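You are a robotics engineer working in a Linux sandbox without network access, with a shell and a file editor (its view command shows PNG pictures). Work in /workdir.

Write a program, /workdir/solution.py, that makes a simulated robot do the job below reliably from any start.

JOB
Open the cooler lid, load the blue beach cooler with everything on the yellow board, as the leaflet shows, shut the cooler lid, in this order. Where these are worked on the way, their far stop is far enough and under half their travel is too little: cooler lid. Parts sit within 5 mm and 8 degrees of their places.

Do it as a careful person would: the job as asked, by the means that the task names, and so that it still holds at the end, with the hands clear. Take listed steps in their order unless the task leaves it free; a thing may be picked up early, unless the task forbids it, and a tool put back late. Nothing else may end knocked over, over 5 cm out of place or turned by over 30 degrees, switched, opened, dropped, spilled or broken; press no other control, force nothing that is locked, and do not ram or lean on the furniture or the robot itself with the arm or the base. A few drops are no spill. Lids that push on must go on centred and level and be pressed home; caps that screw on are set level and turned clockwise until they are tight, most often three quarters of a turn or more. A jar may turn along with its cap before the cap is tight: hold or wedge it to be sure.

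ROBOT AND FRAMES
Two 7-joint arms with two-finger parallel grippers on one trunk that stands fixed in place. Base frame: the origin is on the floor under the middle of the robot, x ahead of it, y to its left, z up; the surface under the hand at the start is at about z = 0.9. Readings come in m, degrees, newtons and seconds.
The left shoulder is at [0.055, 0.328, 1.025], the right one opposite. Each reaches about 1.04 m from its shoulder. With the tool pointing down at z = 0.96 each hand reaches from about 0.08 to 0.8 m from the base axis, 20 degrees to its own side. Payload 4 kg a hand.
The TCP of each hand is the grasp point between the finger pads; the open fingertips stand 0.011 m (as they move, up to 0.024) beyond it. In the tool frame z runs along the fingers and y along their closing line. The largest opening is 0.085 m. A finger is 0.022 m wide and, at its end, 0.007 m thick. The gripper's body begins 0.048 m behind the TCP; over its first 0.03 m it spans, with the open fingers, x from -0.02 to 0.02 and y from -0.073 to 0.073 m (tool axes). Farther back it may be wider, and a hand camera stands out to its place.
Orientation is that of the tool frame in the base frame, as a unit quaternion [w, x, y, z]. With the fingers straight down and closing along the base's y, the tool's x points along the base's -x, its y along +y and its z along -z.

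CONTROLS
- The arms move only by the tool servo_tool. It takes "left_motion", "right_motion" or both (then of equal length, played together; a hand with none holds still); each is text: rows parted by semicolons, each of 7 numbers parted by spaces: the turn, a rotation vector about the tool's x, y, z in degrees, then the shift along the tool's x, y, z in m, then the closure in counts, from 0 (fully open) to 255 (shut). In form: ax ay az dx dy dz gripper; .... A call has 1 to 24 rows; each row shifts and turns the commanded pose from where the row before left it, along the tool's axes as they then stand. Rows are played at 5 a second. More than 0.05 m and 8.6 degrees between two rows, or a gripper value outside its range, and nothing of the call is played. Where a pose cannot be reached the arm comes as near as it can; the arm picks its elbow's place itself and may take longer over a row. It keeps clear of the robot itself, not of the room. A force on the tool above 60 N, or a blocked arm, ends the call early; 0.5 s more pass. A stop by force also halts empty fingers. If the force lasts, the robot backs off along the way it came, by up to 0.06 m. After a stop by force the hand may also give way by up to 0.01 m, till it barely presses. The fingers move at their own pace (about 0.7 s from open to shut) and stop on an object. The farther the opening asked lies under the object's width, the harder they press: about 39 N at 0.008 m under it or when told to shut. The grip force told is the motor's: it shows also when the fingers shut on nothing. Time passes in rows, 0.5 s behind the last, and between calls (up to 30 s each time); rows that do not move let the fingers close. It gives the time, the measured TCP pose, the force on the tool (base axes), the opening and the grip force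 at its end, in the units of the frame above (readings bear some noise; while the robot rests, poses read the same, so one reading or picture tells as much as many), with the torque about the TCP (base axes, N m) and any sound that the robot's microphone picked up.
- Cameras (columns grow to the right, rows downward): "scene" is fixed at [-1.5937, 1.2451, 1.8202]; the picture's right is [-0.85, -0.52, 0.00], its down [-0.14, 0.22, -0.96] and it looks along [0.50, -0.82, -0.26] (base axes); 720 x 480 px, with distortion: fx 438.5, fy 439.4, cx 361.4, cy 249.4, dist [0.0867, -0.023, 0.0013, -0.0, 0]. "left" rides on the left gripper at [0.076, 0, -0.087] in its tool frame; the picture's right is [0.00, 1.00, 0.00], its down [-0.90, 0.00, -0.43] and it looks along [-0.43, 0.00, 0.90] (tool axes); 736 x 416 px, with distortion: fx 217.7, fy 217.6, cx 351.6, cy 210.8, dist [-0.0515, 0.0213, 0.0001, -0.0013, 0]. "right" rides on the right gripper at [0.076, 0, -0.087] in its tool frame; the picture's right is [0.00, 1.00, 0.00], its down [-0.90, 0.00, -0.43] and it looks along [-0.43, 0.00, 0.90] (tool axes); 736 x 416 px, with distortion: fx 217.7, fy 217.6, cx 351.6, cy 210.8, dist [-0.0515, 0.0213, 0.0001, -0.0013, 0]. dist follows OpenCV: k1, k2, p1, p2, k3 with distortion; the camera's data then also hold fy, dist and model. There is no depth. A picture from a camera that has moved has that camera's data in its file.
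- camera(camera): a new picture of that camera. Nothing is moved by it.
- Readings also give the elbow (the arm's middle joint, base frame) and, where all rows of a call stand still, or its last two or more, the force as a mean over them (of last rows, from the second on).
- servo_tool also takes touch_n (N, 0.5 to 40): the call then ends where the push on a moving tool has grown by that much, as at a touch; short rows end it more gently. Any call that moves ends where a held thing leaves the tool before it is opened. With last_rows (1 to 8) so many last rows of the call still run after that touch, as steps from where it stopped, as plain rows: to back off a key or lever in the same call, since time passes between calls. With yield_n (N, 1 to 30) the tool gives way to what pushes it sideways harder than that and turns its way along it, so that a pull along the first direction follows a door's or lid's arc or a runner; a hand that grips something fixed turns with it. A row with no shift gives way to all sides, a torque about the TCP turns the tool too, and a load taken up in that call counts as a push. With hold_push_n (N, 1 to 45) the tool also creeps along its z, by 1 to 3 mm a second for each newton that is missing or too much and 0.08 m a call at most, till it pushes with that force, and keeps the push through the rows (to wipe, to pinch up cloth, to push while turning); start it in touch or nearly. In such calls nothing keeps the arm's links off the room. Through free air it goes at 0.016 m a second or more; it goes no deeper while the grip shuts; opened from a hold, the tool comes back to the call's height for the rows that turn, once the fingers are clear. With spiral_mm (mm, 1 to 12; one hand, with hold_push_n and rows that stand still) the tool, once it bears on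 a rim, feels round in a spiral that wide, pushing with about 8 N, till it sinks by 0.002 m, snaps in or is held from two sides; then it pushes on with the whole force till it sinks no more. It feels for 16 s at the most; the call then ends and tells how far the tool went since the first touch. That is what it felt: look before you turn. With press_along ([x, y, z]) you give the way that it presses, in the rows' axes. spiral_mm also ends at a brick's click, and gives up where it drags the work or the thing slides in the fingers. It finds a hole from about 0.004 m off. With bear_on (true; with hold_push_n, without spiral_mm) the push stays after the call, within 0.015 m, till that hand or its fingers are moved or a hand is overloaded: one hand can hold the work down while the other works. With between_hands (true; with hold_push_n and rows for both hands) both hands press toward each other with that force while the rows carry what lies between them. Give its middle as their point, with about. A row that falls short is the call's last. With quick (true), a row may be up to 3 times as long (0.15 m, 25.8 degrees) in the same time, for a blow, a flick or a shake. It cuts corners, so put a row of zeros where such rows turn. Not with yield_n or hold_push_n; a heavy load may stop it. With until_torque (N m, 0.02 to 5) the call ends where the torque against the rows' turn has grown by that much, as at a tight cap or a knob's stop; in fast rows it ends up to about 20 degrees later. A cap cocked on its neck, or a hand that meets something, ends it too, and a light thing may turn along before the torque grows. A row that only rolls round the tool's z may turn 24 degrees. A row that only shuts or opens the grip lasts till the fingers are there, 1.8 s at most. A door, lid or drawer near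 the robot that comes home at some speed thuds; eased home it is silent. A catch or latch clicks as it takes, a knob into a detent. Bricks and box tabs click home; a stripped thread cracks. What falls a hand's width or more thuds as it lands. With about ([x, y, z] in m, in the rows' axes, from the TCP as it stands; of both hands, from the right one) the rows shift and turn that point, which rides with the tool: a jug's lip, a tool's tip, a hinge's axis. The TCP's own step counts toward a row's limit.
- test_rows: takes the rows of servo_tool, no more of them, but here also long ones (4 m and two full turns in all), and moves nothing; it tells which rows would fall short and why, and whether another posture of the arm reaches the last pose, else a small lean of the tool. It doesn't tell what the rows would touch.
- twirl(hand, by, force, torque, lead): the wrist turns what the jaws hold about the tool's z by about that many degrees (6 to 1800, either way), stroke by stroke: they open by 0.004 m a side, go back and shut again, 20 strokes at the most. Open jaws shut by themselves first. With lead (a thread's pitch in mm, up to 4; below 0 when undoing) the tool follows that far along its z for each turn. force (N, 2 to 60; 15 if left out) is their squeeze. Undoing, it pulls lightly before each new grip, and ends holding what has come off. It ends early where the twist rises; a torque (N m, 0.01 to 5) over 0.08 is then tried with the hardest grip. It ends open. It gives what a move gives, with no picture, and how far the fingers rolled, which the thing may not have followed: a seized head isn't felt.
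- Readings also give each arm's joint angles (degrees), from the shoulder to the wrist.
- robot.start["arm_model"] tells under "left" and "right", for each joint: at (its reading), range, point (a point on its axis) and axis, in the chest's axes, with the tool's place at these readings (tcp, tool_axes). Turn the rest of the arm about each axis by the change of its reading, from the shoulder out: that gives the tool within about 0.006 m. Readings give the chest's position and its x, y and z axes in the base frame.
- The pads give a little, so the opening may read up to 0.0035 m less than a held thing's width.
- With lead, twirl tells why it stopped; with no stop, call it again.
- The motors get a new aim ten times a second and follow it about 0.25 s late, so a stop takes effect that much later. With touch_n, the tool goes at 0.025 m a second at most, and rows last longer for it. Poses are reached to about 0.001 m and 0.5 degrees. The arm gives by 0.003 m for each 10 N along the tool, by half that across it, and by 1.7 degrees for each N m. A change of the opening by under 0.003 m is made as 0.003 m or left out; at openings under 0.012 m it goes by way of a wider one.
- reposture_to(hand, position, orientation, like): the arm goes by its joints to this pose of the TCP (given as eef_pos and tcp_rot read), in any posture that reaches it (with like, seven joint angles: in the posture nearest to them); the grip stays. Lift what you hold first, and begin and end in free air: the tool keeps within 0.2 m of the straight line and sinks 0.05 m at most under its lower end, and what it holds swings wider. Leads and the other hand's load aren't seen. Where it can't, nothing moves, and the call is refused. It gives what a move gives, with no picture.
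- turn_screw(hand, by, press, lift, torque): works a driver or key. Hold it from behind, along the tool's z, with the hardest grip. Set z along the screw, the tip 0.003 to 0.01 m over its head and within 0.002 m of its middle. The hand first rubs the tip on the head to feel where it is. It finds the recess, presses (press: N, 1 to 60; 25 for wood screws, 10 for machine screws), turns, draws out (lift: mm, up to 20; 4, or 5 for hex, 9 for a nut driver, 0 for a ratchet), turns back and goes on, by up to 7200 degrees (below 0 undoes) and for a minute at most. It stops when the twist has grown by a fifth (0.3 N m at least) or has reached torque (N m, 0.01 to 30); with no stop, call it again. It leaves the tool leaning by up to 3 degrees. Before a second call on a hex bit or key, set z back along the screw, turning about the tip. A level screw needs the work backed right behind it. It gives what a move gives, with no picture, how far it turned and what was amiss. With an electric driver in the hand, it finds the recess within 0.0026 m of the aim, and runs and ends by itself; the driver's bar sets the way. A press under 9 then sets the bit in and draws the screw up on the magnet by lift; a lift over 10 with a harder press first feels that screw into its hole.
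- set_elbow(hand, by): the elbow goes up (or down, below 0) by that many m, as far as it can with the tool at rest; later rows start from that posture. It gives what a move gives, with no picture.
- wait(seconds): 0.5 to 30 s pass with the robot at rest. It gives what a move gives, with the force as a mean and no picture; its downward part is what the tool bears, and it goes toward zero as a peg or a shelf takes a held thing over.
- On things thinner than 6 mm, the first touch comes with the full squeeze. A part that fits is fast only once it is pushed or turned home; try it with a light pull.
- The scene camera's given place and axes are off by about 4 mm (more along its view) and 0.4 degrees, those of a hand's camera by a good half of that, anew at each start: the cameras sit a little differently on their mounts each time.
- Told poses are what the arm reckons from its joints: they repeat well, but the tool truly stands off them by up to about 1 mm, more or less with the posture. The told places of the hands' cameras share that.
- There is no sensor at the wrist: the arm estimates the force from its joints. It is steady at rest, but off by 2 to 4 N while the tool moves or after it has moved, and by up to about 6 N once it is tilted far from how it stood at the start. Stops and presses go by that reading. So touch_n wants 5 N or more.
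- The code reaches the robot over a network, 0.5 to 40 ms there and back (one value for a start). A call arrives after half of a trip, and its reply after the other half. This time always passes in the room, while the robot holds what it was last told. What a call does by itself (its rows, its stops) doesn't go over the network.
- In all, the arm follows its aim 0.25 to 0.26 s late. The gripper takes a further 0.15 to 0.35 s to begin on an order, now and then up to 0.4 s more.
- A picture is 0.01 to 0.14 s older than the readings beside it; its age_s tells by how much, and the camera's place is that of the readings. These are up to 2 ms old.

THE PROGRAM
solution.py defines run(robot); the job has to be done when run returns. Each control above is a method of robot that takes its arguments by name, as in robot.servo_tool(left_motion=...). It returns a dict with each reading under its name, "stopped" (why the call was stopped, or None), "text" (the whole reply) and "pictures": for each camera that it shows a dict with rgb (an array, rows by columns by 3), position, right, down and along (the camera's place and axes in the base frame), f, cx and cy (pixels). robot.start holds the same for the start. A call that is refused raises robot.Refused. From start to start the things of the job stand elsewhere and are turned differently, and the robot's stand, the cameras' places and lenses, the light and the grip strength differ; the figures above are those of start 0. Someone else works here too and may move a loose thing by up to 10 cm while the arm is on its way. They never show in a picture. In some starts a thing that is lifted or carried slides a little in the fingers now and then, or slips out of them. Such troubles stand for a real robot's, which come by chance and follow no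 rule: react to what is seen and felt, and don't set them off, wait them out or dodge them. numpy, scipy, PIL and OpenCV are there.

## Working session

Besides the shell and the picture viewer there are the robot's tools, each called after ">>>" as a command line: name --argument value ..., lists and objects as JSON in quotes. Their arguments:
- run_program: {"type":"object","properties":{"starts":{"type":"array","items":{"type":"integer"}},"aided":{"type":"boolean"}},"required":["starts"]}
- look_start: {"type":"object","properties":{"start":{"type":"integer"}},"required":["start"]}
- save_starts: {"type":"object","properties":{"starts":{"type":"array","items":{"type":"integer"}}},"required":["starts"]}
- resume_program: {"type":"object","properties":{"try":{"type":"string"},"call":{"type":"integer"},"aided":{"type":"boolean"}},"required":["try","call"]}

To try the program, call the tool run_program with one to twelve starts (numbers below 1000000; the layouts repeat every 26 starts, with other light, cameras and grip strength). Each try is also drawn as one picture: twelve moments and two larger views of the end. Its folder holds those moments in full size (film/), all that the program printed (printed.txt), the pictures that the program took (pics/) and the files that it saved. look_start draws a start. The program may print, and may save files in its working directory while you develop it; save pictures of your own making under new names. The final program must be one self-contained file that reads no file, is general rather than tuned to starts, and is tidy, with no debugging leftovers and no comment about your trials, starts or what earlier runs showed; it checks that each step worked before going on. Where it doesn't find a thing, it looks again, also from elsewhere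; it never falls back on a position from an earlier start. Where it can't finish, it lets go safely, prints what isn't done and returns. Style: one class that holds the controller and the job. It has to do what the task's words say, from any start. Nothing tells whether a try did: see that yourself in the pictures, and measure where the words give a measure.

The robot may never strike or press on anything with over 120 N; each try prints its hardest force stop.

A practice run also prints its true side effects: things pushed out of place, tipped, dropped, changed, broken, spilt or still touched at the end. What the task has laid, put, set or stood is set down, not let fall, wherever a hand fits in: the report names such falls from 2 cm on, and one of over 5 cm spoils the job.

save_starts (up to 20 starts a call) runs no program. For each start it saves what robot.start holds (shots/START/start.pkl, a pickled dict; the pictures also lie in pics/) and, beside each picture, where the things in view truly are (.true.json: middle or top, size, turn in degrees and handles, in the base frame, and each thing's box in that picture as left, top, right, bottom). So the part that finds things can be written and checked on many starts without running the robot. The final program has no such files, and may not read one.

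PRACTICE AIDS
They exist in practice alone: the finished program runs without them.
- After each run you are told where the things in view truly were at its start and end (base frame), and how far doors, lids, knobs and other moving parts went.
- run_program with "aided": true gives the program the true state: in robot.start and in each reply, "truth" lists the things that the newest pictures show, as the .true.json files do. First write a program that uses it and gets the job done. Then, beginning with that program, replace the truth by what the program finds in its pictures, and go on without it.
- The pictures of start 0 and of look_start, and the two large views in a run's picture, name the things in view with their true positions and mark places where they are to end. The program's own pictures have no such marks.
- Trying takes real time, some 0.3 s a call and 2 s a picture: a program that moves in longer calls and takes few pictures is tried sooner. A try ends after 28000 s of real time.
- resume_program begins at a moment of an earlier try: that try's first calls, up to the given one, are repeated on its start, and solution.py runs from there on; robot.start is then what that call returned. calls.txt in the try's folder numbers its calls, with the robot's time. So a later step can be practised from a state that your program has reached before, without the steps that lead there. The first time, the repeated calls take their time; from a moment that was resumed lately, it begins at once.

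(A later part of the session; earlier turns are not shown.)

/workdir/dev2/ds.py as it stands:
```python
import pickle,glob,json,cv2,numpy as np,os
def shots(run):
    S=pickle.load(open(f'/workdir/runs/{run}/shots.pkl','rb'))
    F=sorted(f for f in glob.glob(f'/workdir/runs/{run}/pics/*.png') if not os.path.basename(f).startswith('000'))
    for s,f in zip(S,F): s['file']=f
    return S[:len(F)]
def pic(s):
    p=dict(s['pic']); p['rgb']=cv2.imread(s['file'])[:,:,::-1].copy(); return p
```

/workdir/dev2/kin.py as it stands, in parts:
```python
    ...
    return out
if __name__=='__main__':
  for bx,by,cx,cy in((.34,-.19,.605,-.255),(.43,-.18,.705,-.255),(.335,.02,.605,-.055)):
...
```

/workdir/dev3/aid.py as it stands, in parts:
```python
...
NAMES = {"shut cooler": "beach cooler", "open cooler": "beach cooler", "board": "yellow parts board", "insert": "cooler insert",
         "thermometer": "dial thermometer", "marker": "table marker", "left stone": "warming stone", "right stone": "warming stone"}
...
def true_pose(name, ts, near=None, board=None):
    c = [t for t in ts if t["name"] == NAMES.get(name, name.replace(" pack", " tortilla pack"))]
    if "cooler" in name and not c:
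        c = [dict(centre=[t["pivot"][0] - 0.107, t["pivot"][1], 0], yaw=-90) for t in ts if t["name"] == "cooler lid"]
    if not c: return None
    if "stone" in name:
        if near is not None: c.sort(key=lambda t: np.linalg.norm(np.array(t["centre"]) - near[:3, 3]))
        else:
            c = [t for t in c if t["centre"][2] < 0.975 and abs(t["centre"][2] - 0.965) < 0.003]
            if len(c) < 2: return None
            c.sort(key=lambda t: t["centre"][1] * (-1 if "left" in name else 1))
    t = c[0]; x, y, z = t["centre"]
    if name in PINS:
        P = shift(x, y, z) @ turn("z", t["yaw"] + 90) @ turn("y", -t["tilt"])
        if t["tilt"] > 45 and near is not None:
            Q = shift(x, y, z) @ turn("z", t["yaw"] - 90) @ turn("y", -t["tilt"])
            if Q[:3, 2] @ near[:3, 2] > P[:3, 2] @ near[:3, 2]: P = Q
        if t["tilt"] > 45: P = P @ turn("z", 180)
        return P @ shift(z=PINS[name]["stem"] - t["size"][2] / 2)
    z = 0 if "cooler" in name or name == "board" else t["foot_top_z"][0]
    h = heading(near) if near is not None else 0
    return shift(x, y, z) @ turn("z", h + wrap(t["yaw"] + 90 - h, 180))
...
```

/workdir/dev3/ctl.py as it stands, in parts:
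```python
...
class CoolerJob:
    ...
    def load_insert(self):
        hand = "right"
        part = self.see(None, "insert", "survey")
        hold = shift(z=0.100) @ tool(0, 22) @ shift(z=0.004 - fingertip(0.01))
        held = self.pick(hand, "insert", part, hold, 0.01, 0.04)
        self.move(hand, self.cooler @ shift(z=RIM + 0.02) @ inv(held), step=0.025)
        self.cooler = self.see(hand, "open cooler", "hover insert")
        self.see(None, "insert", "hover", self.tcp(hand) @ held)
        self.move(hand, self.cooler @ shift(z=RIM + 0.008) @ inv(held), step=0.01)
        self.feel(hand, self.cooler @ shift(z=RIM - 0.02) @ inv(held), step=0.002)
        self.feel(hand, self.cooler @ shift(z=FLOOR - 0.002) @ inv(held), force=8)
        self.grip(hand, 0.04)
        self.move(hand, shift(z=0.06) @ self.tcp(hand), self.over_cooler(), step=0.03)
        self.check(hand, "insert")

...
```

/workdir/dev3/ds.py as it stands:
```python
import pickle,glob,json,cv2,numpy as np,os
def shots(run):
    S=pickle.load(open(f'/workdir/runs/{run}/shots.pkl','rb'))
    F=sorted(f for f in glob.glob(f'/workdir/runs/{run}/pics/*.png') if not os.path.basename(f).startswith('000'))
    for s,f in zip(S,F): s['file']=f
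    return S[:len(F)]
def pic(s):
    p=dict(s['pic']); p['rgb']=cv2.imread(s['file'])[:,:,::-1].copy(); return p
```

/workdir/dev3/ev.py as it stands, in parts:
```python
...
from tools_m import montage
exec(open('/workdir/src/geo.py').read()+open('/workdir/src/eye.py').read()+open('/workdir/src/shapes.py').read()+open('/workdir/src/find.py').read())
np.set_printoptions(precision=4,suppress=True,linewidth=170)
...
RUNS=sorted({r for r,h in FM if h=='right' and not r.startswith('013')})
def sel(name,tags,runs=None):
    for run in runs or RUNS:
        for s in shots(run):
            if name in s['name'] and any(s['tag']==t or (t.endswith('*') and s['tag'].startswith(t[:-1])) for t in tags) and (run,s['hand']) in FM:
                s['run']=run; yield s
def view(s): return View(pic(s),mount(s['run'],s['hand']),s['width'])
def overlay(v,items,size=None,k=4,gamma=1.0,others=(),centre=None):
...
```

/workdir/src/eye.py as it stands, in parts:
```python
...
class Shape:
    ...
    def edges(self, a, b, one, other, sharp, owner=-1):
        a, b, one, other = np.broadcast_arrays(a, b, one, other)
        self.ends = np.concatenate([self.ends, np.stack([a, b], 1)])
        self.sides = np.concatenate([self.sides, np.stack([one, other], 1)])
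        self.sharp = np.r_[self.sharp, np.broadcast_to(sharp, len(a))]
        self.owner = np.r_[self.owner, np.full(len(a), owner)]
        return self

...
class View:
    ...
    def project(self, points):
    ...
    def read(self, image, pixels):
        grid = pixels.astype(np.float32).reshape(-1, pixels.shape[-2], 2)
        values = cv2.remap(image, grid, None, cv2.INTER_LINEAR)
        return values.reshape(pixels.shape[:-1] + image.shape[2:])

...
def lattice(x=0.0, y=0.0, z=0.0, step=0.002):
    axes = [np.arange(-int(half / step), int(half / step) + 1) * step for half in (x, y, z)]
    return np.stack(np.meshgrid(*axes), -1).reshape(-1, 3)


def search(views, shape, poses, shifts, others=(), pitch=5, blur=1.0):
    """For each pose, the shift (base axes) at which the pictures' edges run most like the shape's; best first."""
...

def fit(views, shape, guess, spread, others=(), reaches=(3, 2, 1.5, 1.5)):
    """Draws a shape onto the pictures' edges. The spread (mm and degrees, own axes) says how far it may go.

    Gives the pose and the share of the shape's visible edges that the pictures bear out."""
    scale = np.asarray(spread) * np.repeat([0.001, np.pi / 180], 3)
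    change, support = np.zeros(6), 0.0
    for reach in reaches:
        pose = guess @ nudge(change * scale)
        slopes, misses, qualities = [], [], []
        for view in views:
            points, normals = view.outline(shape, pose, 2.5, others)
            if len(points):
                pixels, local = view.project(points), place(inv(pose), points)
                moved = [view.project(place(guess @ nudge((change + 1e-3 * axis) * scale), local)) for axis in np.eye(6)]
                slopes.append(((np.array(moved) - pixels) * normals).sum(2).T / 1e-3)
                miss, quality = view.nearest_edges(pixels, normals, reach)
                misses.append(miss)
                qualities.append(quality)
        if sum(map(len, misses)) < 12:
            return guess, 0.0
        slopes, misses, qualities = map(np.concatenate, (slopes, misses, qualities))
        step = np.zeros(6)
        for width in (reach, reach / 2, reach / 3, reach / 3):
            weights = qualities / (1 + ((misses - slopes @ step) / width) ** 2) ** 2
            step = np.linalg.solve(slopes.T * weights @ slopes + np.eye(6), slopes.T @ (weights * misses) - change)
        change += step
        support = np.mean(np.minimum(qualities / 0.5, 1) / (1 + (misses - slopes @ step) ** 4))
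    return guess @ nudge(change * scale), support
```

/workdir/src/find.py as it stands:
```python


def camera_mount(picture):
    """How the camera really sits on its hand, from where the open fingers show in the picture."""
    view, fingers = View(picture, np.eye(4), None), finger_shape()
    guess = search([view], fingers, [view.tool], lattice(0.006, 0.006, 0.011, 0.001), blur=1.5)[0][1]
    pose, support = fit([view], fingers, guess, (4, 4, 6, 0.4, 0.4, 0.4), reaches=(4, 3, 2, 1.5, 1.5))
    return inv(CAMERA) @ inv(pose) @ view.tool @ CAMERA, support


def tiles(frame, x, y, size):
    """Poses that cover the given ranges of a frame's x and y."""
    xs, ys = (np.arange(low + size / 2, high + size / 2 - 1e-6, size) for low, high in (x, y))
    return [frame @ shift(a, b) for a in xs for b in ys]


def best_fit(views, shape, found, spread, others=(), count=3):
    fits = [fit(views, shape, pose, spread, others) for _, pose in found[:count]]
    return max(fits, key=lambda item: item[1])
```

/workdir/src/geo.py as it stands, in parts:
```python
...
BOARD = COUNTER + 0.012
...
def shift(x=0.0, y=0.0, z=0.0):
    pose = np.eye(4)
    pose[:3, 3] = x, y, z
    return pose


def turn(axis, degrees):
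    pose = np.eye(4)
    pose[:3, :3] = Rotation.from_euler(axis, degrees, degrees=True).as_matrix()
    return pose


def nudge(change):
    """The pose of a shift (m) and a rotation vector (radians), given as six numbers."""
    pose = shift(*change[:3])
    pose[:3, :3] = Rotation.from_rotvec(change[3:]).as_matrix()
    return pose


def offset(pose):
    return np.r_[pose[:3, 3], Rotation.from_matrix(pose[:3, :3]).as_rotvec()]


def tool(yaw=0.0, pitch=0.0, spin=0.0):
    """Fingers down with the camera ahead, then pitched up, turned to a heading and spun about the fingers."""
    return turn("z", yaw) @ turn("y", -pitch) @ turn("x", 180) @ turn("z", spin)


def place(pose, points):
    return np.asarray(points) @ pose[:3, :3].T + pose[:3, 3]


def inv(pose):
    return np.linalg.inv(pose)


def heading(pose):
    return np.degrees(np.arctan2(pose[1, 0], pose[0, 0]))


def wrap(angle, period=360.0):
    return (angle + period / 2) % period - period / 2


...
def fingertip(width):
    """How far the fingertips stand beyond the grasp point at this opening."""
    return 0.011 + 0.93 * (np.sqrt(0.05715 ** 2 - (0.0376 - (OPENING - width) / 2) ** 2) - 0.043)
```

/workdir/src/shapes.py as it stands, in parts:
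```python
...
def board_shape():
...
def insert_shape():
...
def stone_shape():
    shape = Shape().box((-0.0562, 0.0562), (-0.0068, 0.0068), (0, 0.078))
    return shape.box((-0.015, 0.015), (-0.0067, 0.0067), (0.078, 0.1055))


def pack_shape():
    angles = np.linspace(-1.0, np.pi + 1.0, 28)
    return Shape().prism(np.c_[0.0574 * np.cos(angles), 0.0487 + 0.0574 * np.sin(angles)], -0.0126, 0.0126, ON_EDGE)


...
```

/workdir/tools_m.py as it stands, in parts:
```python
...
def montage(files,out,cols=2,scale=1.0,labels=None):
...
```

View /workdir/v/a.png

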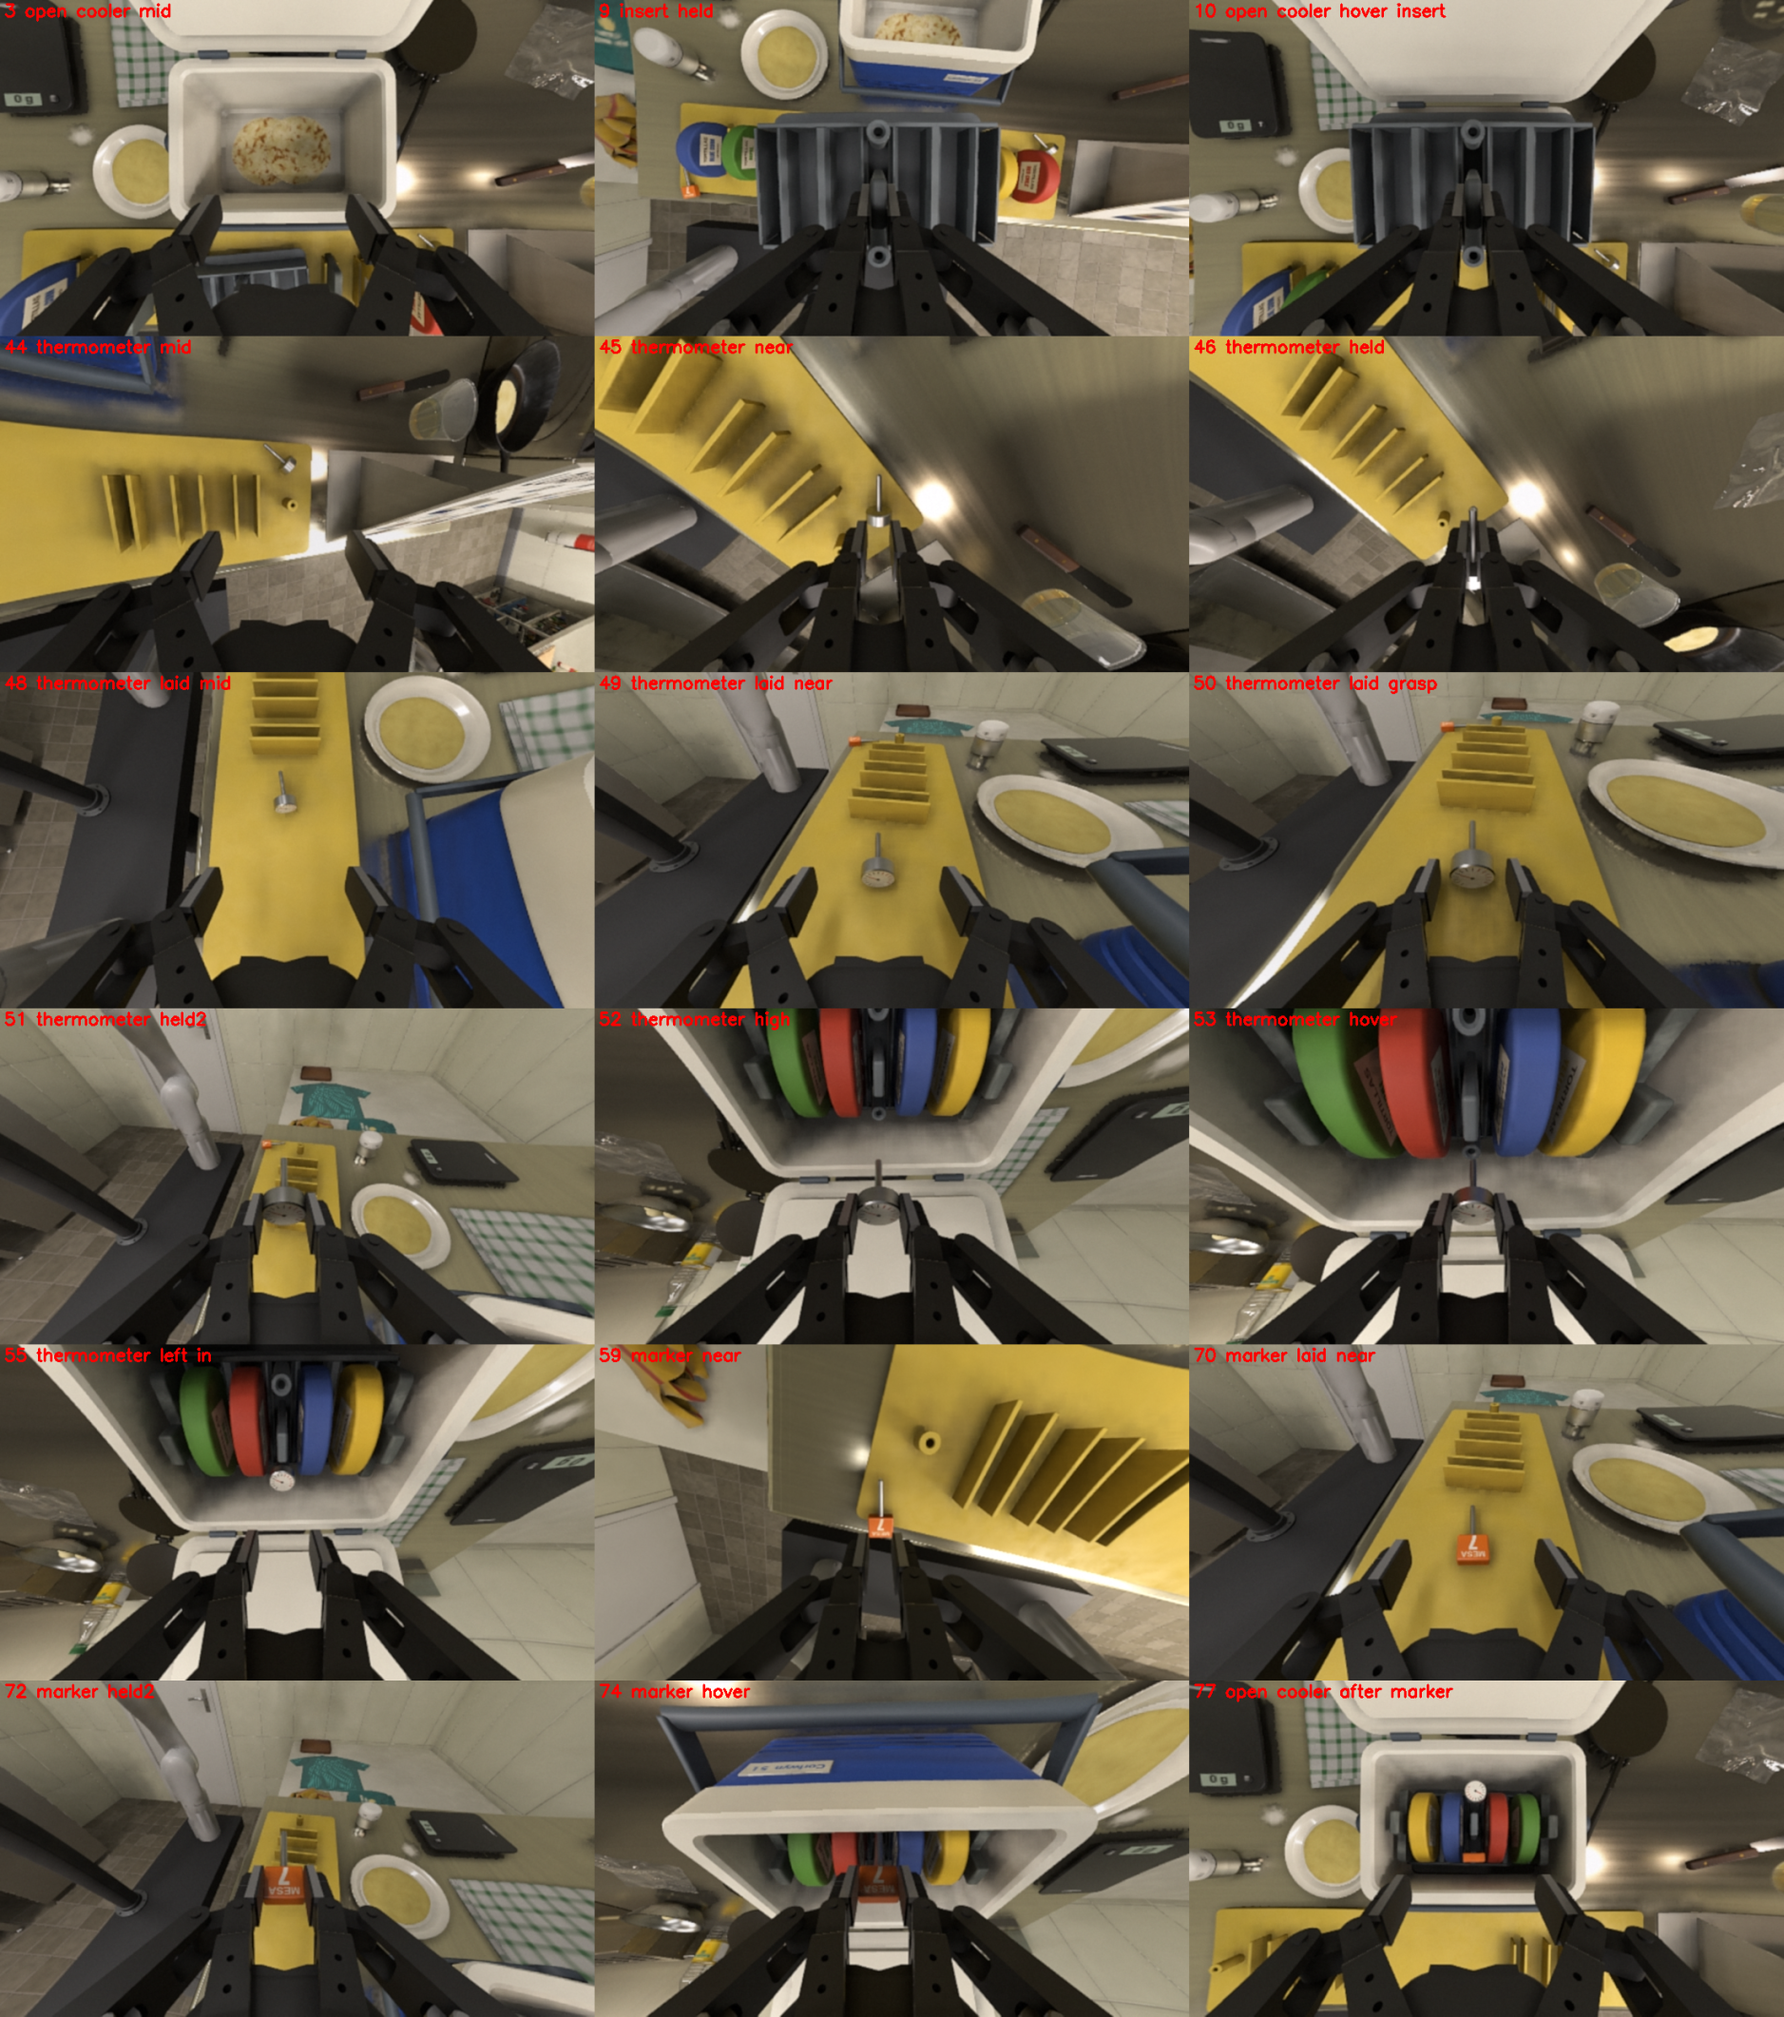

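```bash
cd /workdir && cat >> src/find.py <<'E'


TINTS = {"red": (-25, 18, 0.45), "orange": (0, 33, 0.55), "yellow": (33, 62, 0.5), "green": (66, 160, 0.35), "blue": (195, 260, 0.3)}


def tint(view, colour):
    """Where the picture has this colour."""
    low, high, strength = TINTS[colour]
    hue, saturation, value = cv2.split(cv2.cvtColor(view.rgb, cv2.COLOR_RGB2HSV))
    return ((hue - low) % 360 < high - low) * (saturation > strength) * (value > 20) * view.free


def find_board(view, near):
    """The board, as the rectangle of its size that holds the most yellow."""
    yellow, step, found = tint(view, "yellow"), 0.004, []
    grid = np.stack(np.meshgrid(np.arange(-0.26, 0.26, step), np.arange(-0.7, 0.7, step), BOARD), -1)[:, :, 0]
    for yaw in range(-20, 21):
        frame = near @ turn("z", yaw)
        share = cv2.blur(view.read(yellow, view.project(place(frame, grid))), (53, 231), borderType=cv2.BORDER_CONSTANT)
        x, y, _ = grid[share > share.max() - 0.002].mean(0)
        found.append((share.max(), frame @ shift(x, y)))
    share, guess = max(found, key=lambda item: item[0])
    pose, support = fit([view], board_shape(), guess, (5, 5, 0, 0, 0, 1), reaches=(4, 3, 2, 1.5, 1.5))
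    return pose, min(support, 2 * share)
E
cat > dev3/t3.py <<'E'
exec(open('/workdir/dev3/ev.py').read())
def err(T,G,per=180): return np.r_[(T[:3,3]-G[:3,3])*1000,wrap(heading(T)-heading(G),per)].round(1)
for s in sel('board',['survey']):
    v=view(s); G=true_pose('board',s['truth']); C=true_pose('open cooler',s['truth'])
    t=time.time(); T,q=find_board(v,C@shift(-0.27,0.07)); print(s['run'],err(T,G),round(q,2),round(time.time()-t,2), (G[:2,3]).round(3), round(heading(G),1))
E
python3 dev3/t3.py
```

```text
017_start0 [ 2.8 -0.   0.  -0. ] 0.51 0.12 [ 0.34 -0.19] 0.0
017_start0 [ 3.3 -0.3  0.   0. ] 0.52 0.11 [ 0.34 -0.19] 0.0
017_start0 [ 3.  -0.4  0.   0. ] 0.66 0.11 [ 0.34 -0.19] 0.0
017_start3 [ 0.9 -2.4  0.   0.3] 0.59 0.11 [ 0.437 -0.173] 0.0
017_start3 [ 1.7 -1.9  0.   0.4] 0.6 0.11 [ 0.437 -0.173] 0.0
017_start3 [ 1.1 -2.3  0.   0.3] 0.65 0.11 [ 0.437 -0.173] 0.0
017_start6 [1.2 1.6 0.  0.2] 0.6 0.11 [ 0.34 -0.14] 0.0
017_start6 [1.6 0.9 0.  0.1] 0.61 0.1 [ 0.34 -0.14] 0.0
017_start6 [1.2 1.  0.  0.1] 0.68 0.12 [ 0.34 -0.14] 0.0
017_start7 [ 0.8 -1.   0.   0.5] 0.56 0.13 [0.334 0.003] 0.0
017_start7 [ 1.1 -0.5  0.   0.5] 0.56 0.12 [0.334 0.003] 0.0
017_start7 [ 0.9 -1.   0.   0.5] 0.69 0.14 [0.334 0.003] 0.0
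018_start10 [-0.2 -0.6  0.  -0.3] 0.6 0.12 [ 0.341 -0.147] 0.0
018_start10 [-0.2 -0.6  0.  -0.3] 0.61 0.12 [ 0.341 -0.147] 0.0
018_start10 [-0.3 -0.8  0.  -0.3] 0.69 0.12 [ 0.341 -0.147] 0.0
018_start11 [ 1.3 -0.8  0.   0. ] 0.6 0.13 [ 0.332 -0.055] 0.0
018_start11 [1.3 0.1 0.  0. ] 0.6 0.12 [ 0.332 -0.055] 0.0
018_start11 [ 1.5 -0.4  0.  -0. ] 0.68 0.11 [ 0.332 -0.055] 0.0
018_start12 [ 1.8 -1.4  0.  -0.4] 0.57 0.12 [ 0.389 -0.075] 1.0
018_start12 [ 2.  -1.8  0.  -0.4] 0.57 0.12 [ 0.389 -0.075] 1.0
018_start12 [ 2.  -1.5  0.  -0.4] 0.64 0.11 [ 0.389 -0.075] 1.0
018_start13 [ 2.6  0.3  0.  -0.7] 0.55 0.12 [ 0.324 -0.047] 0.0
018_start13 [ 2.9  0.1  0.  -0.7] 0.57 0.11 [ 0.324 -0.047] 0.0
018_start13 [ 3.1  0.4  0.  -0.6] 0.64 0.12 [ 0.324 -0.047] 0.0
018_start15 [ 1.4 -1.7  0.   0.3] 0.56 0.12 [ 0.343 -0.153] 0.0
018_start15 [ 1.4 -1.4  0.   0.3] 0.54 0.14 [ 0.343 -0.153] 0.0
018_start15 [ 1.5 -2.1  0.   0.3] 0.62 0.13 [ 0.343 -0.153] 0.0
018_start2 [ 2.1 -0.2  0.   0.2] 0.61 0.12 [ 0.333 -0.017] -1.0
018_start2 [ 2.1 -0.1  0.   0.3] 0.61 0.11 [ 0.333 -0.017] -1.0
018_start2 [ 2.3 -0.1  0.   0.3] 0.68 0.12 [ 0.333 -0.017] -1.0
018_start4 [ 0.8 -0.4  0.   0.3] 0.59 0.12 [ 0.379 -0.138] 0.0
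018_start4 [ 1.3 -0.1  0.   0.3] 0.57 0.12 [ 0.379 -0.138] 0.0
018_start4 [0.1 0.1 0.  0.2] 0.65 0.13 [ 0.379 -0.138] 0.0
018_start5 [ 2.9 -0.1  0.  -0.4] 0.55 0.13 [ 0.381 -0.003] 0.0
018_start5 [ 2.9 -0.7  0.  -0.4] 0.56 0.14 [ 0.381 -0.003] 0.0
018_start5 [ 2.6 -0.4  0.  -0.4] 0.64 0.14 [ 0.381 -0.003] 0.0
018_start8 [-0.9 -0.4  0.   0.3] 0.57 0.14 [ 0.383 -0.144] 1.0
018_start8 [-0.9  0.3  0.   0.3] 0.6 0.14 [ 0.383 -0.144] 1.0
018_start9 [ 1.9  0.7  0.  -0.3] 0.55 0.13 [ 0.434 -0.168] 0.0
018_start9 [ 2.   0.8  0.  -0.4] 0.57 0.13 [ 0.434 -0.168] 0.0
018_start9 [ 2.6  0.6  0.  -0.4] 0.64 0.13 [ 0.434 -0.168] 0.0
```

```bash
cd /workdir && cat > dev3/t4.py <<'E'
exec(open('/workdir/dev3/ev.py').read())
def err(T,G,per=180): return np.r_[(T[:3,3]-G[:3,3])*1000,wrap(heading(T)-heading(G),per)].round(1)
def terr(T,G,z): return ((place(T,[0,0,z])-place(G,[0,0,z]))*1000).round(1)
HY={'blue pack':.335,'green pack':.255,'left stone':.18,'right stone':-.18,'yellow pack':-.255,'red pack':-.335}
B=board_shape()
for name,y in HY.items():
  E=[]
  for run in RUNS:
    S=list(sel('board',['survey'],[run])); Bt=true_pose('board',S[0]['truth'])
    s0=S[0]; Bp,_=find_board(view(s0),Bt@shift(.01,.02))
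    sh=pack_shape() if 'pack' in name else stone_shape()
    pose=Bp@shift(0,y,BOARD)
    row=[]
    for s in sel(name,['mid','near'],[run]):
        v=view(s); G=true_pose(name,s['truth'],pose)
        F=search([v],sh,[pose],lattice(.02,.006,0,.001),[(B,Bp)])
        pose,q=fit([v],sh,F[0][1],(3,2,0.5,1,0.3,1),[(B,Bp)])
        row.append(np.r_[terr(pose,G,0.09),wrap(heading(pose)-heading(G),180),F[0][0],q])
    if len(row)>=2: E.append(np.r_[row[0],row[1],(inv(Bt)@G)[:2,3]*1000])
  E=np.array(E); print(name); print(' mean',E.mean(0).round(2)); print(' std ',E.std(0).round(2)); print(' min ',E.min(0).round(2)); print(' max ',E.max(0).round(2))
E
python3 dev3/t4.py
```

```text
blue pack
 mean [  0.85  -0.11  -0.05   0.01   0.52   0.84   0.74   0.25   0.05   0.05   0.57   0.88   0.31 335.  ]
 std  [0.75 0.66 0.06 0.4  0.05 0.06 0.92 0.72 0.08 0.33 0.02 0.04 2.02 0.  ]
 min  [ -0.2   -1.    -0.1   -0.59   0.46   0.77  -1.    -0.6   -0.1   -0.49   0.54   0.79  -3.   335.  ]
 max  [  2.3    0.8    0.1    0.53   0.59   0.95   2.8    1.8    0.2    0.5    0.6    0.93   3.   335.02]
green pack
 mean [  1.31  -0.1   -0.06  -0.01   0.43   0.75   0.87   0.02   0.04   0.04   0.48   0.79   0.31 255.  ]
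 std  [0.98 0.75 0.05 0.4  0.02 0.06 0.92 0.68 0.06 0.32 0.02 0.05 1.41 0.  ]
 min  [ -0.6   -1.4   -0.1   -0.78   0.39   0.67  -0.6   -0.7   -0.1   -0.61   0.45   0.67  -2.   255.  ]
 max  [  2.8    1.3   -0.     0.61   0.46   0.85   2.6    1.4    0.1    0.45   0.5    0.85   2.45 255.01]
left stone
 mean [  0.74  -0.19  -0.04  -0.     0.41   0.8   -0.54   0.13  -0.09   0.     0.45   0.75   0.15 180.  ]
 std  [0.99 0.45 0.05 0.37 0.02 0.04 1.01 0.65 0.03 0.37 0.01 0.04 1.26 0.01]
 min  [ -0.9   -1.1   -0.1   -0.59   0.38   0.74  -2.5   -0.5   -0.1   -0.62   0.43   0.68  -2.   179.99]
 max  [  2.5    0.6   -0.     0.44   0.45   0.85   1.4    1.8   -0.     0.66   0.47   0.81   2.14 180.04]
right stone
 mean [   0.22    0.02   -0.04   -0.1     0.44    0.78   -0.32   -0.67   -0.06   -0.11    0.45    0.75   -0.15 -180.  ]
 std  [0.77 0.78 0.05 0.43 0.02 0.04 0.82 0.51 0.05 0.35 0.01 0.05 1.12 0.  ]
 min  [  -1.2    -1.     -0.1    -0.8     0.39    0.7    -1.6    -1.4    -0.1    -0.76    0.43    0.63   -2.   -180.01]
 max  [   2.      1.5    -0.      0.55    0.47    0.85    1.      0.3    -0.      0.56    0.46    0.82    2.   -180.  ]
yellow pack
 mean [   1.52   -0.18   -0.06    0.25    0.49    0.82    1.25   -0.32   -0.04   -0.06    0.47    0.79   -0.15 -255.  ]
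 std  [0.78 0.6  0.05 0.32 0.03 0.05 0.94 0.43 0.08 0.37 0.02 0.05 1.17 0.  ]
 min  [   0.3    -1.2    -0.1    -0.57    0.44    0.71   -0.7    -1.1    -0.2    -0.89    0.43    0.69   -2.   -255.01]
 max  [   2.5     0.8    -0.      0.59    0.56    0.88    2.6     0.5     0.1     0.55    0.5     0.87    2.   -255.  ]
red pack
 mean [   0.86   -0.1     0.      0.12    0.5     0.81    0.88   -0.04    0.12    0.05    0.52    0.85   -0.31 -335.  ]
 std  [0.74 0.63 0.06 0.3  0.03 0.07 0.65 0.62 0.07 0.34 0.01 0.08 1.82 0.  ]
 min  [  -0.5    -1.2    -0.1    -0.51    0.46    0.67   -0.2    -1.1     0.     -0.49    0.5     0.69   -3.   -335.02]
 max  [   2.1     0.7     0.1     0.53    0.56    0.95    2.3     1.1     0.2     0.59    0.55    0.94    3.   -335.  ]
```

```bash
cd /workdir && ls dev3; python3 - <<'E'
import re
s=open('/workdir/src/eye.py').read()
s=s.replace('''def fit(views, shape, guess, spread, others=(), reaches=(3, 2, 1.5, 1.5)):
    """Draws a shape onto the pictures' edges. The spread (mm and degrees, own axes) says how far it may go.

    Gives the pose and the share of the shape's visible edges that the pictures bear out."""
    scale = np.asarray(spread) * np.repeat([0.001, np.pi / 180], 3)
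    change, support = np.zeros(6), 0.0
    for reach in reaches:
        pose = guess @ nudge(change * scale)
''','''def fit(views, shape, guess, spread, others=(), reaches=(3, 2, 1.5, 1.5), about=(0, 0, 0)):
    """Draws a shape onto the pictures' edges. The spread (mm and degrees, own axes) says how far it may go.

    Gives the pose and the share of the shape's visible edges that the pictures bear out."""
    scale, pivot = np.asarray(spread) * np.repeat([0.001, np.pi / 180], 3), shift(*about)
    change, support = np.zeros(6), 0.0

    def posed(amounts):
        return guess @ pivot @ nudge(amounts * scale) @ inv(pivot)

    for reach in reaches:
        pose = posed(change)
''')
s=s.replace("place(guess @ nudge((change + 1e-3 * axis) * scale), local)","place(posed(change + 1e-3 * axis), local)")
s=s.replace("return guess @ nudge(change * scale), support","return posed(change), support")
open('/workdir/src/eye.py','w').write(s)
E
cat > dev3/t5.py <<'E'
exec(open('/workdir/dev3/ev.py').read())
HOLD={'insert':shift(z=0.100) @ tool(0, 22) @ shift(z=0.004 - fingertip(0.01)),
 'left stone':shift(z=0.089) @ tool(90, 28) @ shift(z=-fingertip(0.03)),'right stone':shift(z=0.089) @ tool(-90, 28) @ shift(z=-fingertip(0.03))}
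for c in('red','green','blue','yellow'): HOLD[c+' pack']=shift(z=0.0485) @ tool(0, 24) @ shift(z=-0.036 - fingertip(0.026))
def tc(name,s,near):
    t=min([t for t in s['truth'] if t['name']==NAMES.get(name,name.replace(' pack',' tortilla pack'))],key=lambda t:np.linalg.norm(np.array(t['centre'])-near[:3,3]))
    return t
def inhand(v,sh,guess):
    grip=place(inv(guess),v.tool[:3,3]); 
    shifts=lattice(0.008,0,0.012,0.001)@v.tool[:3,:3].T
    poses=[v.tool@turn('y',a)@inv(v.tool)@guess for a in (0,-4,4)]
    F=search([v],sh,poses,shifts)
    across=np.abs(guess[:3,:3].T@v.tool[:3,1])
    spread=np.r_[3-2.5*across,0.3+3*across]
    return max([fit([v],sh,p,spread,about=grip) for _,p in F[:2]],key=lambda r:r[1])
if __name__=='__main__':
  for name in sys.argv[1:]:
    sh=insert_shape() if name=='insert' else pack_shape() if 'pack' in name else stone_shape()
    for s in list(sel(name,['held','hover']))+(list(sel('open cooler',['hover insert'])) if name=='insert' else []):
        v=view(s); guess=v.tool@inv(HOLD[name])
        T,q=inhand(v,sh,guess); t=tc(name,s,guess)
        c=place(T,[0,0,t['size'][2]/2]); g=place(guess,[0,0,t['size'][2]/2])
        print(name,s['run'][9:],s['tag'][:5],'prior',((g-t['centre'])*1000).round(0),'fit',((c-t['centre'])*1000).round(1),'rot',np.degrees(offset(inv(guess)@T)[3:]).round(1),'q',round(q,2),'tilt',t.get('tilt'),round(np.degrees(np.arccos(T[2,2]))))
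E
python3 dev3/t5.py insert 'left stone' | cut -c1-150
```

```text
aid.py
bias.npy
bias_new.npy
ctl.py
ds.py
ev.py
fing.pkl
fing.py
fing2.py
m1.py
open.pkl
ref.py
t1.py
t2.py
t3.py
t4.py
insert 0 held prior [0. 1. 0.] fit [0.3 0.4 0.1] rot [-0.1 -0.1  0.1] q 0.9 tilt 0 0
insert 3 held prior [-0. -0. -0.] fit [ 0.6 -0.3 -0.3] rot [-0.1 -0.2  0.1] q 0.88 tilt 0 0
insert 6 held prior [-1.  1.  0.] fit [-0.2  0.6  0.3] rot [-0.2 -0.2  0.1] q 0.86 tilt 0 0
insert 7 held prior [1. 0. 1.] fit [ 0.6 -0.  -0.2] rot [-0.2 -0.  -0.1] q 0.92 tilt 0 0
insert 10 held prior [-1.  0. -1.] fit [-1.   0.4 -0.7] rot [-0.2 -0.2 -0.2] q 0.89 tilt 0 0
insert 11 held prior [ 1. -1. -0.] fit [ 0.7 -0.7 -0.1] rot [-0.1  0.4 -0. ] q 0.84 tilt 0 0
insert 12 held prior [-2. -1.  1.] fit [-0.9 -0.5  1.1] rot [ 0.1 -0.5 -0. ] q 0.89 tilt 0 0
insert 13 held prior [ 2. -1.  0.] fit [ 2.  -0.6 -1.1] rot [-0.   0.3 -0.2] q 0.84 tilt 0 0
insert 15 held prior [1. 0. 0.] fit [ 0.1  0.2 -0.8] rot [-0.4 -0.1  0.1] q 0.85 tilt 0 0
insert 2 held prior [ 1. -1.  0.] fit [ 1.2 -0.5  0.3] rot [ 0.  -0.1  0.1] q 0.87 tilt 0 0
insert 4 held prior [-0.  0.  1.] fit [ 0.   0.4 -0.8] rot [-0.2 -0.2  0. ] q 0.86 tilt 0 0
insert 5 held prior [-0. -2.  0.] fit [ 1.  -1.5  1.1] rot [-0.  -0.3 -0.1] q 0.89 tilt 0 0
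insert 8 held prior [-1.  0. -1.] fit [-1.3  0.2 -1.7] rot [-0.  -0.2  0.1] q 0.89 tilt 0 0
insert 9 held prior [-0.  1. -0.] fit [ 0.5  1.4 -0.3] rot [-0.1 -0.4  0.1] q 0.88 tilt 0 0
insert 0 hover prior [ 2. -1.  7.] fit [ 1.6 -0.7  1.5] rot [-0.4 -0.7  0. ] q 0.88 tilt 1 1
insert 3 hover prior [-1. -1. -0.] fit [-0.2 -0.7 -0.3] rot [-0.1 -0.4  0.1] q 0.89 tilt 0 1
insert 6 hover prior [-1.  1. -0.] fit [ 0.4  0.6 -0.1] rot [-0.2 -0.3  0.1] q 0.82 tilt 0 0
insert 7 hover prior [ 1. -0.  1.] fit [ 0.4 -0.2  0.1] rot [-0.4  0.  -0. ] q 0.85 tilt 0 0
insert 10 hover prior [-1.  0.  0.] fit [-0.8  0.   0.1] rot [-0.2 -0.4 -0.1] q 0.9 tilt 0 0
insert 11 hover prior [ 0. -1. -1.] fit [ 0.6 -0.6 -0.5] rot [-0.1 -0.1 -0. ] q 0.83 tilt 0 0
insert 12 hover prior [-2. -2.  1.] fit [-0.3 -1.6  0.9] rot [ 0.  -0.7 -0. ] q 0.85 tilt 1 1
insert 13 hover prior [ 1. -0.  1.] fit [ 1.4  0.  -0.8] rot [-0.1  0.2 -0.1] q 0.85 tilt 0 0
insert 15 hover prior [2. 0. 1.] fit [ 0.9  0.3 -0.2] rot [-0.4 -0.2  0.1] q 0.82 tilt 0 0
insert 2 hover prior [ 1. -1.  1.] fit [ 1.7 -0.7  0.3] rot [-0.1 -0.3  0.1] q 0.85 tilt 0 0
insert 4 hover prior [0. 1. 1.] fit [ 0.5  0.5 -0.5] rot [-0.2 -0.3 -0.1] q 0.84 tilt 0 1
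insert 5 hover prior [-1. -1.  1.] fit [ 0.7 -1.   2. ] rot [-0.1 -0.5 -0.1] q 0.88 tilt 0 1
insert 8 hover prior [-0.  1. -1.] fit [-0.2  1.4 -2.1] rot [-0.  -0.2  0.1] q 0.86 tilt 0 0
insert 9 hover prior [-1.  0.  0.] fit [0.3 0.5 0.4] rot [-0.2 -0.4  0.1] q 0.85 tilt 0 1
left stone 0 held prior [ 1.  0. -0.] fit [ 1.1  0.2 -3.3] rot [ 0.3 -0.  -0. ] q 0.79 tilt 0 0
left stone 0 hover prior [ 1. -0. -0.] fit [ 0.6  9.7 -2.9] rot [ 1.5 -0.  -0. ] q 0.71 tilt 0 2
left stone 3 held prior [-0.  1. -1.] fit [-0.1  0.3 -3.8] rot [ 0.5 -0.   0.1] q 0.85 tilt 0 0
left stone 3 hover prior [-1.  0. -1.] fit [-0.5  6.4 -3.3] rot [ 3.4 -0.  -0.1] q 0.64 tilt 4 5
left stone 6 held prior [-0.  1. -0.] fit [-0.3  0.4 -3.6] rot [0.2 0.1 0.1] q 0.78 tilt 0 0
left stone 6 hover prior [-0.  1. -1.] fit [-0.2 10.9 -7.4] rot [ 0.3  0.  -0.2] q 0.63 tilt 0 0
left stone 7 held prior [-0.  0. -1.] fit [-0.2 -0.4 -3.4] rot [ 0.3 -0.1  0.3] q 0.88 tilt 0 0
left stone 7 hover prior [0. 0. 0.] fit [ 0.7 11.1 -2.5] rot [ 4.2 -0.   0.2] q 0.59 tilt 0 5
left stone 10 held prior [-1.  0.  0.] fit [-1.1  0.4 -3.6] rot [ 0.8  0.  -0. ] q 0.92 tilt 0 0
left stone 10 hover prior [-1. -0.  0.] fit [ -1.4  13.4 -11.8] rot [ 1.7 -0.   0.2] q 0.7 tilt 0 2
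left stone 11 held prior [ 0. -1. -0.] fit [ 0.1 -0.5 -3.3] rot [ 0.5 -0.  -0. ] q 0.73 tilt 0 0
left stone 11 hover prior [ 0. -1. -1.] fit [-0.1  9.7 -3.5] rot [ 3.6 -0.  -0.1] q 0.62 tilt 1 4
left stone 12 held prior [-1. -0.  0.] fit [-0.4 -0.3 -2.8] rot [ 0.6 -0.1 -0.1] q 0.87 tilt 0 1
left stone 12 hover prior [-1. -0.  1.] fit [-0.8  7.8 -1.3] rot [ 3.7 -0.1  0.2] q 0.51 tilt 1 3
left stone 13 held prior [ 1. -0.  1.] fit [ 1.  -0.7 -4.4] rot [ 0.1  0.1 -0. ] q 0.82 tilt 0 0
left stone 13 hover prior [0. 1. 2.] fit [ 0.3 15.  -5.8] rot [4.4 0.  0.2] q 0.53 tilt 0 4
left stone 15 held prior [0. 0. 0.] fit [ 0.1  0.  -3. ] rot [0.2 0.  0.2] q 0.73 tilt 0 0
left stone 15 hover prior [-0.  1. -0.] fit [-0.  16.6 -3.4] rot [5.8 0.  0.2] q 0.67 tilt 0 6
left stone 2 held prior [ 1. -0.  0.] fit [ 1.2 -0.5 -3.8] rot [0.3 0.  0.3] q 0.77 tilt 0 0
left stone 2 hover prior [ 1. -0.  0.] fit [ 1.2 -0.1 -3.4] rot [0.3 0.  0.2] q 0.79 tilt 0 0
left stone 4 held prior [-1.  1.  1.] fit [-0.6  0.4 -3.2] rot [0.5 0.  0. ] q 0.87 tilt 0 1
left stone 4 hover prior [-1.  1.  1.] fit [-1.2 16.1 -6.2] rot [ 2.6  0.  -0.2] q 0.63 tilt 0 3
left stone 5 held prior [ 1.  0. -1.] fit [ 1.2 -0.5 -2. ] rot [ 0.5  0.  -0.2] q 0.87 tilt 0 0
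left stone 5 hover prior [ 1. -1.  0.] fit [ 1.3  3.1 -0.7] rot [ 4.8  0.  -0.2] q 0.69 tilt 4 6
left stone 9 held prior [ 0.  0. -1.] fit [ 0.2  1.3 -2.9] rot [ 0.7  0.1 -0.2] q 0.76 tilt 0 1
left stone 9 hover prior [ 1. -0. -1.] fit [ 0.5  0.5 -3.2] rot [ 0.6  0.1 -0. ] q 0.73 tilt 3 3
```

```bash
cd /workdir && cat > dev3/t6.py <<'E'
exec(open('/workdir/dev3/t5.py').read().split("if __name__")[0])
ims=[]
for s in list(sel('left stone',['held','hover'],['018_start10']))+list(sel('right stone',['hover'],['018_start10']))+list(sel('left stone',['mid'],['018_start10'])):
    v=view(s); guess=v.tool@inv(HOLD[s['name']]) if s['tag']!='mid' else true_pose('left stone',s['truth'],shift(.3,.05))
    ims.append(overlay(v,[(stone_shape(),guess)],size=(220,110),k=4,gamma=0.6))
montage(ims,'v/a.png',2)
E
python3 dev3/t6.py; python3 dev3/t5.py 'yellow pack' 'blue pack'| cut -c1-150 | grep hover
```

```text
yellow pack 0 hover prior [ 1.  1. -0.] fit [1.5 0.6 1.7] rot [-0.   3.6 -0. ] q 0.84 tilt 5 7
yellow pack 3 hover prior [ 0. -0. -0.] fit [ 0.3 -0.2  1.2] rot [0.  0.3 0. ] q 0.88 tilt 6 6
yellow pack 6 hover prior [0. 0. 0.] fit [0.2 0.6 2.1] rot [-0.   0.5  0. ] q 0.88 tilt 6 6
yellow pack 7 hover prior [ 0. -1.  0.] fit [ 0.5 -0.4  0.5] rot [0.  3.7 0.1] q 0.89 tilt 6 7
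yellow pack 10 hover prior [-1. -0. -0.] fit [-0.8 -0.3  0.6] rot [-0.   3.6 -0. ] q 0.88 tilt 6 7
yellow pack 11 hover prior [-0. -0. -1.] fit [ 0.6 -0.4  1.3] rot [0.  0.2 0. ] q 0.88 tilt 6 6
yellow pack 12 hover prior [-1. -0.  1.] fit [-0.6 -0.4  3.1] rot [-0.   0.5 -0.1] q 0.84 tilt 5 6
yellow pack 13 hover prior [ 2. -1.  0.] fit [ 1.7 -1.5  0.8] rot [-0.   3.6 -0.2] q 0.86 tilt 6 7
yellow pack 15 hover prior [-0.  1. -0.] fit [0.2 0.6 1.6] rot [0.  0.3 0.1] q 0.86 tilt 6 6
yellow pack 2 hover prior [ 1. -0. -0.] fit [ 1.2 -0.5  1.7] rot [0.  0.6 0.1] q 0.88 tilt 6 6
yellow pack 4 hover prior [ 0. -0. -0.] fit [-0.4  0.1  0.9] rot [ 0.  -0.1  0.1] q 0.89 tilt 6 6
yellow pack 5 hover prior [ 1. -1.  1.] fit [ 1.6 -1.4  3.2] rot [ 0.   3.6 -0. ] q 0.89 tilt 6 7
yellow pack 9 hover prior [ 1.  2. -1.] fit [0.1 1.6 1.7] rot [-0.1 -0.  -0.1] q 0.87 tilt 6 6
blue pack 0 hover prior [ 0. -1. -0.] fit [ 1.6 -0.5  1.8] rot [ 0.  -0.2  0.1] q 0.88 tilt 0 0
blue pack 3 hover prior [-1.  0.  0.] fit [-0.   0.6  1.6] rot [-0. -0.  0.] q 0.82 tilt 0 0
blue pack 6 hover prior [-0.  1.  0.] fit [-0.3  0.6  0.9] rot [-0.   0.5 -0.1] q 0.87 tilt 0 1
blue pack 7 hover prior [-1. -1.  0.] fit [-0.8 -0.7  1.4] rot [ 0.1 -4.7  0.2] q 0.84 tilt 0 5
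blue pack 10 hover prior [-1. -1.  1.] fit [ 0.2 -0.6  1.2] rot [-0.   3.6 -0.1] q 0.85 tilt 0 4
blue pack 11 hover prior [ 0.  0. -0.] fit [-0.2  0.1 -0.2] rot [0.  0.7 0. ] q 0.85 tilt 0 1
blue pack 12 hover prior [-1.  0.  0.] fit [-1.7  0.1  0.8] rot [ 0.  0. -0.] q 0.85 tilt 2 2
blue pack 13 hover prior [ 0. -1.  1.] fit [ 0.9 -0.6  1.7] rot [-0.   0.2 -0.1] q 0.86 tilt 0 0
blue pack 15 hover prior [ 2.  0. -1.] fit [0.7 0.4 1.1] rot [0.  3.7 0.1] q 0.83 tilt 0 3
blue pack 2 hover prior [ 1. -1. -1.] fit [ 1.4 -1.3  0.9] rot [0.  3.5 0.1] q 0.84 tilt 0 4
blue pack 4 hover prior [-1.  1.  1.] fit [0.7 0.9 0.5] rot [-0.   3.7 -0.1] q 0.87 tilt 1 3
blue pack 5 hover prior [ 3. -1.  4.] fit [ 0.4 -0.8  1.5] rot [-0.   3.8 -0. ] q 0.84 tilt 3 4
blue pack 9 hover prior [ 0.  0. -1.] fit [0.7 0.2 2.1] rot [ 0.  -0.2  0.1] q 0.86 tilt 0 0
```

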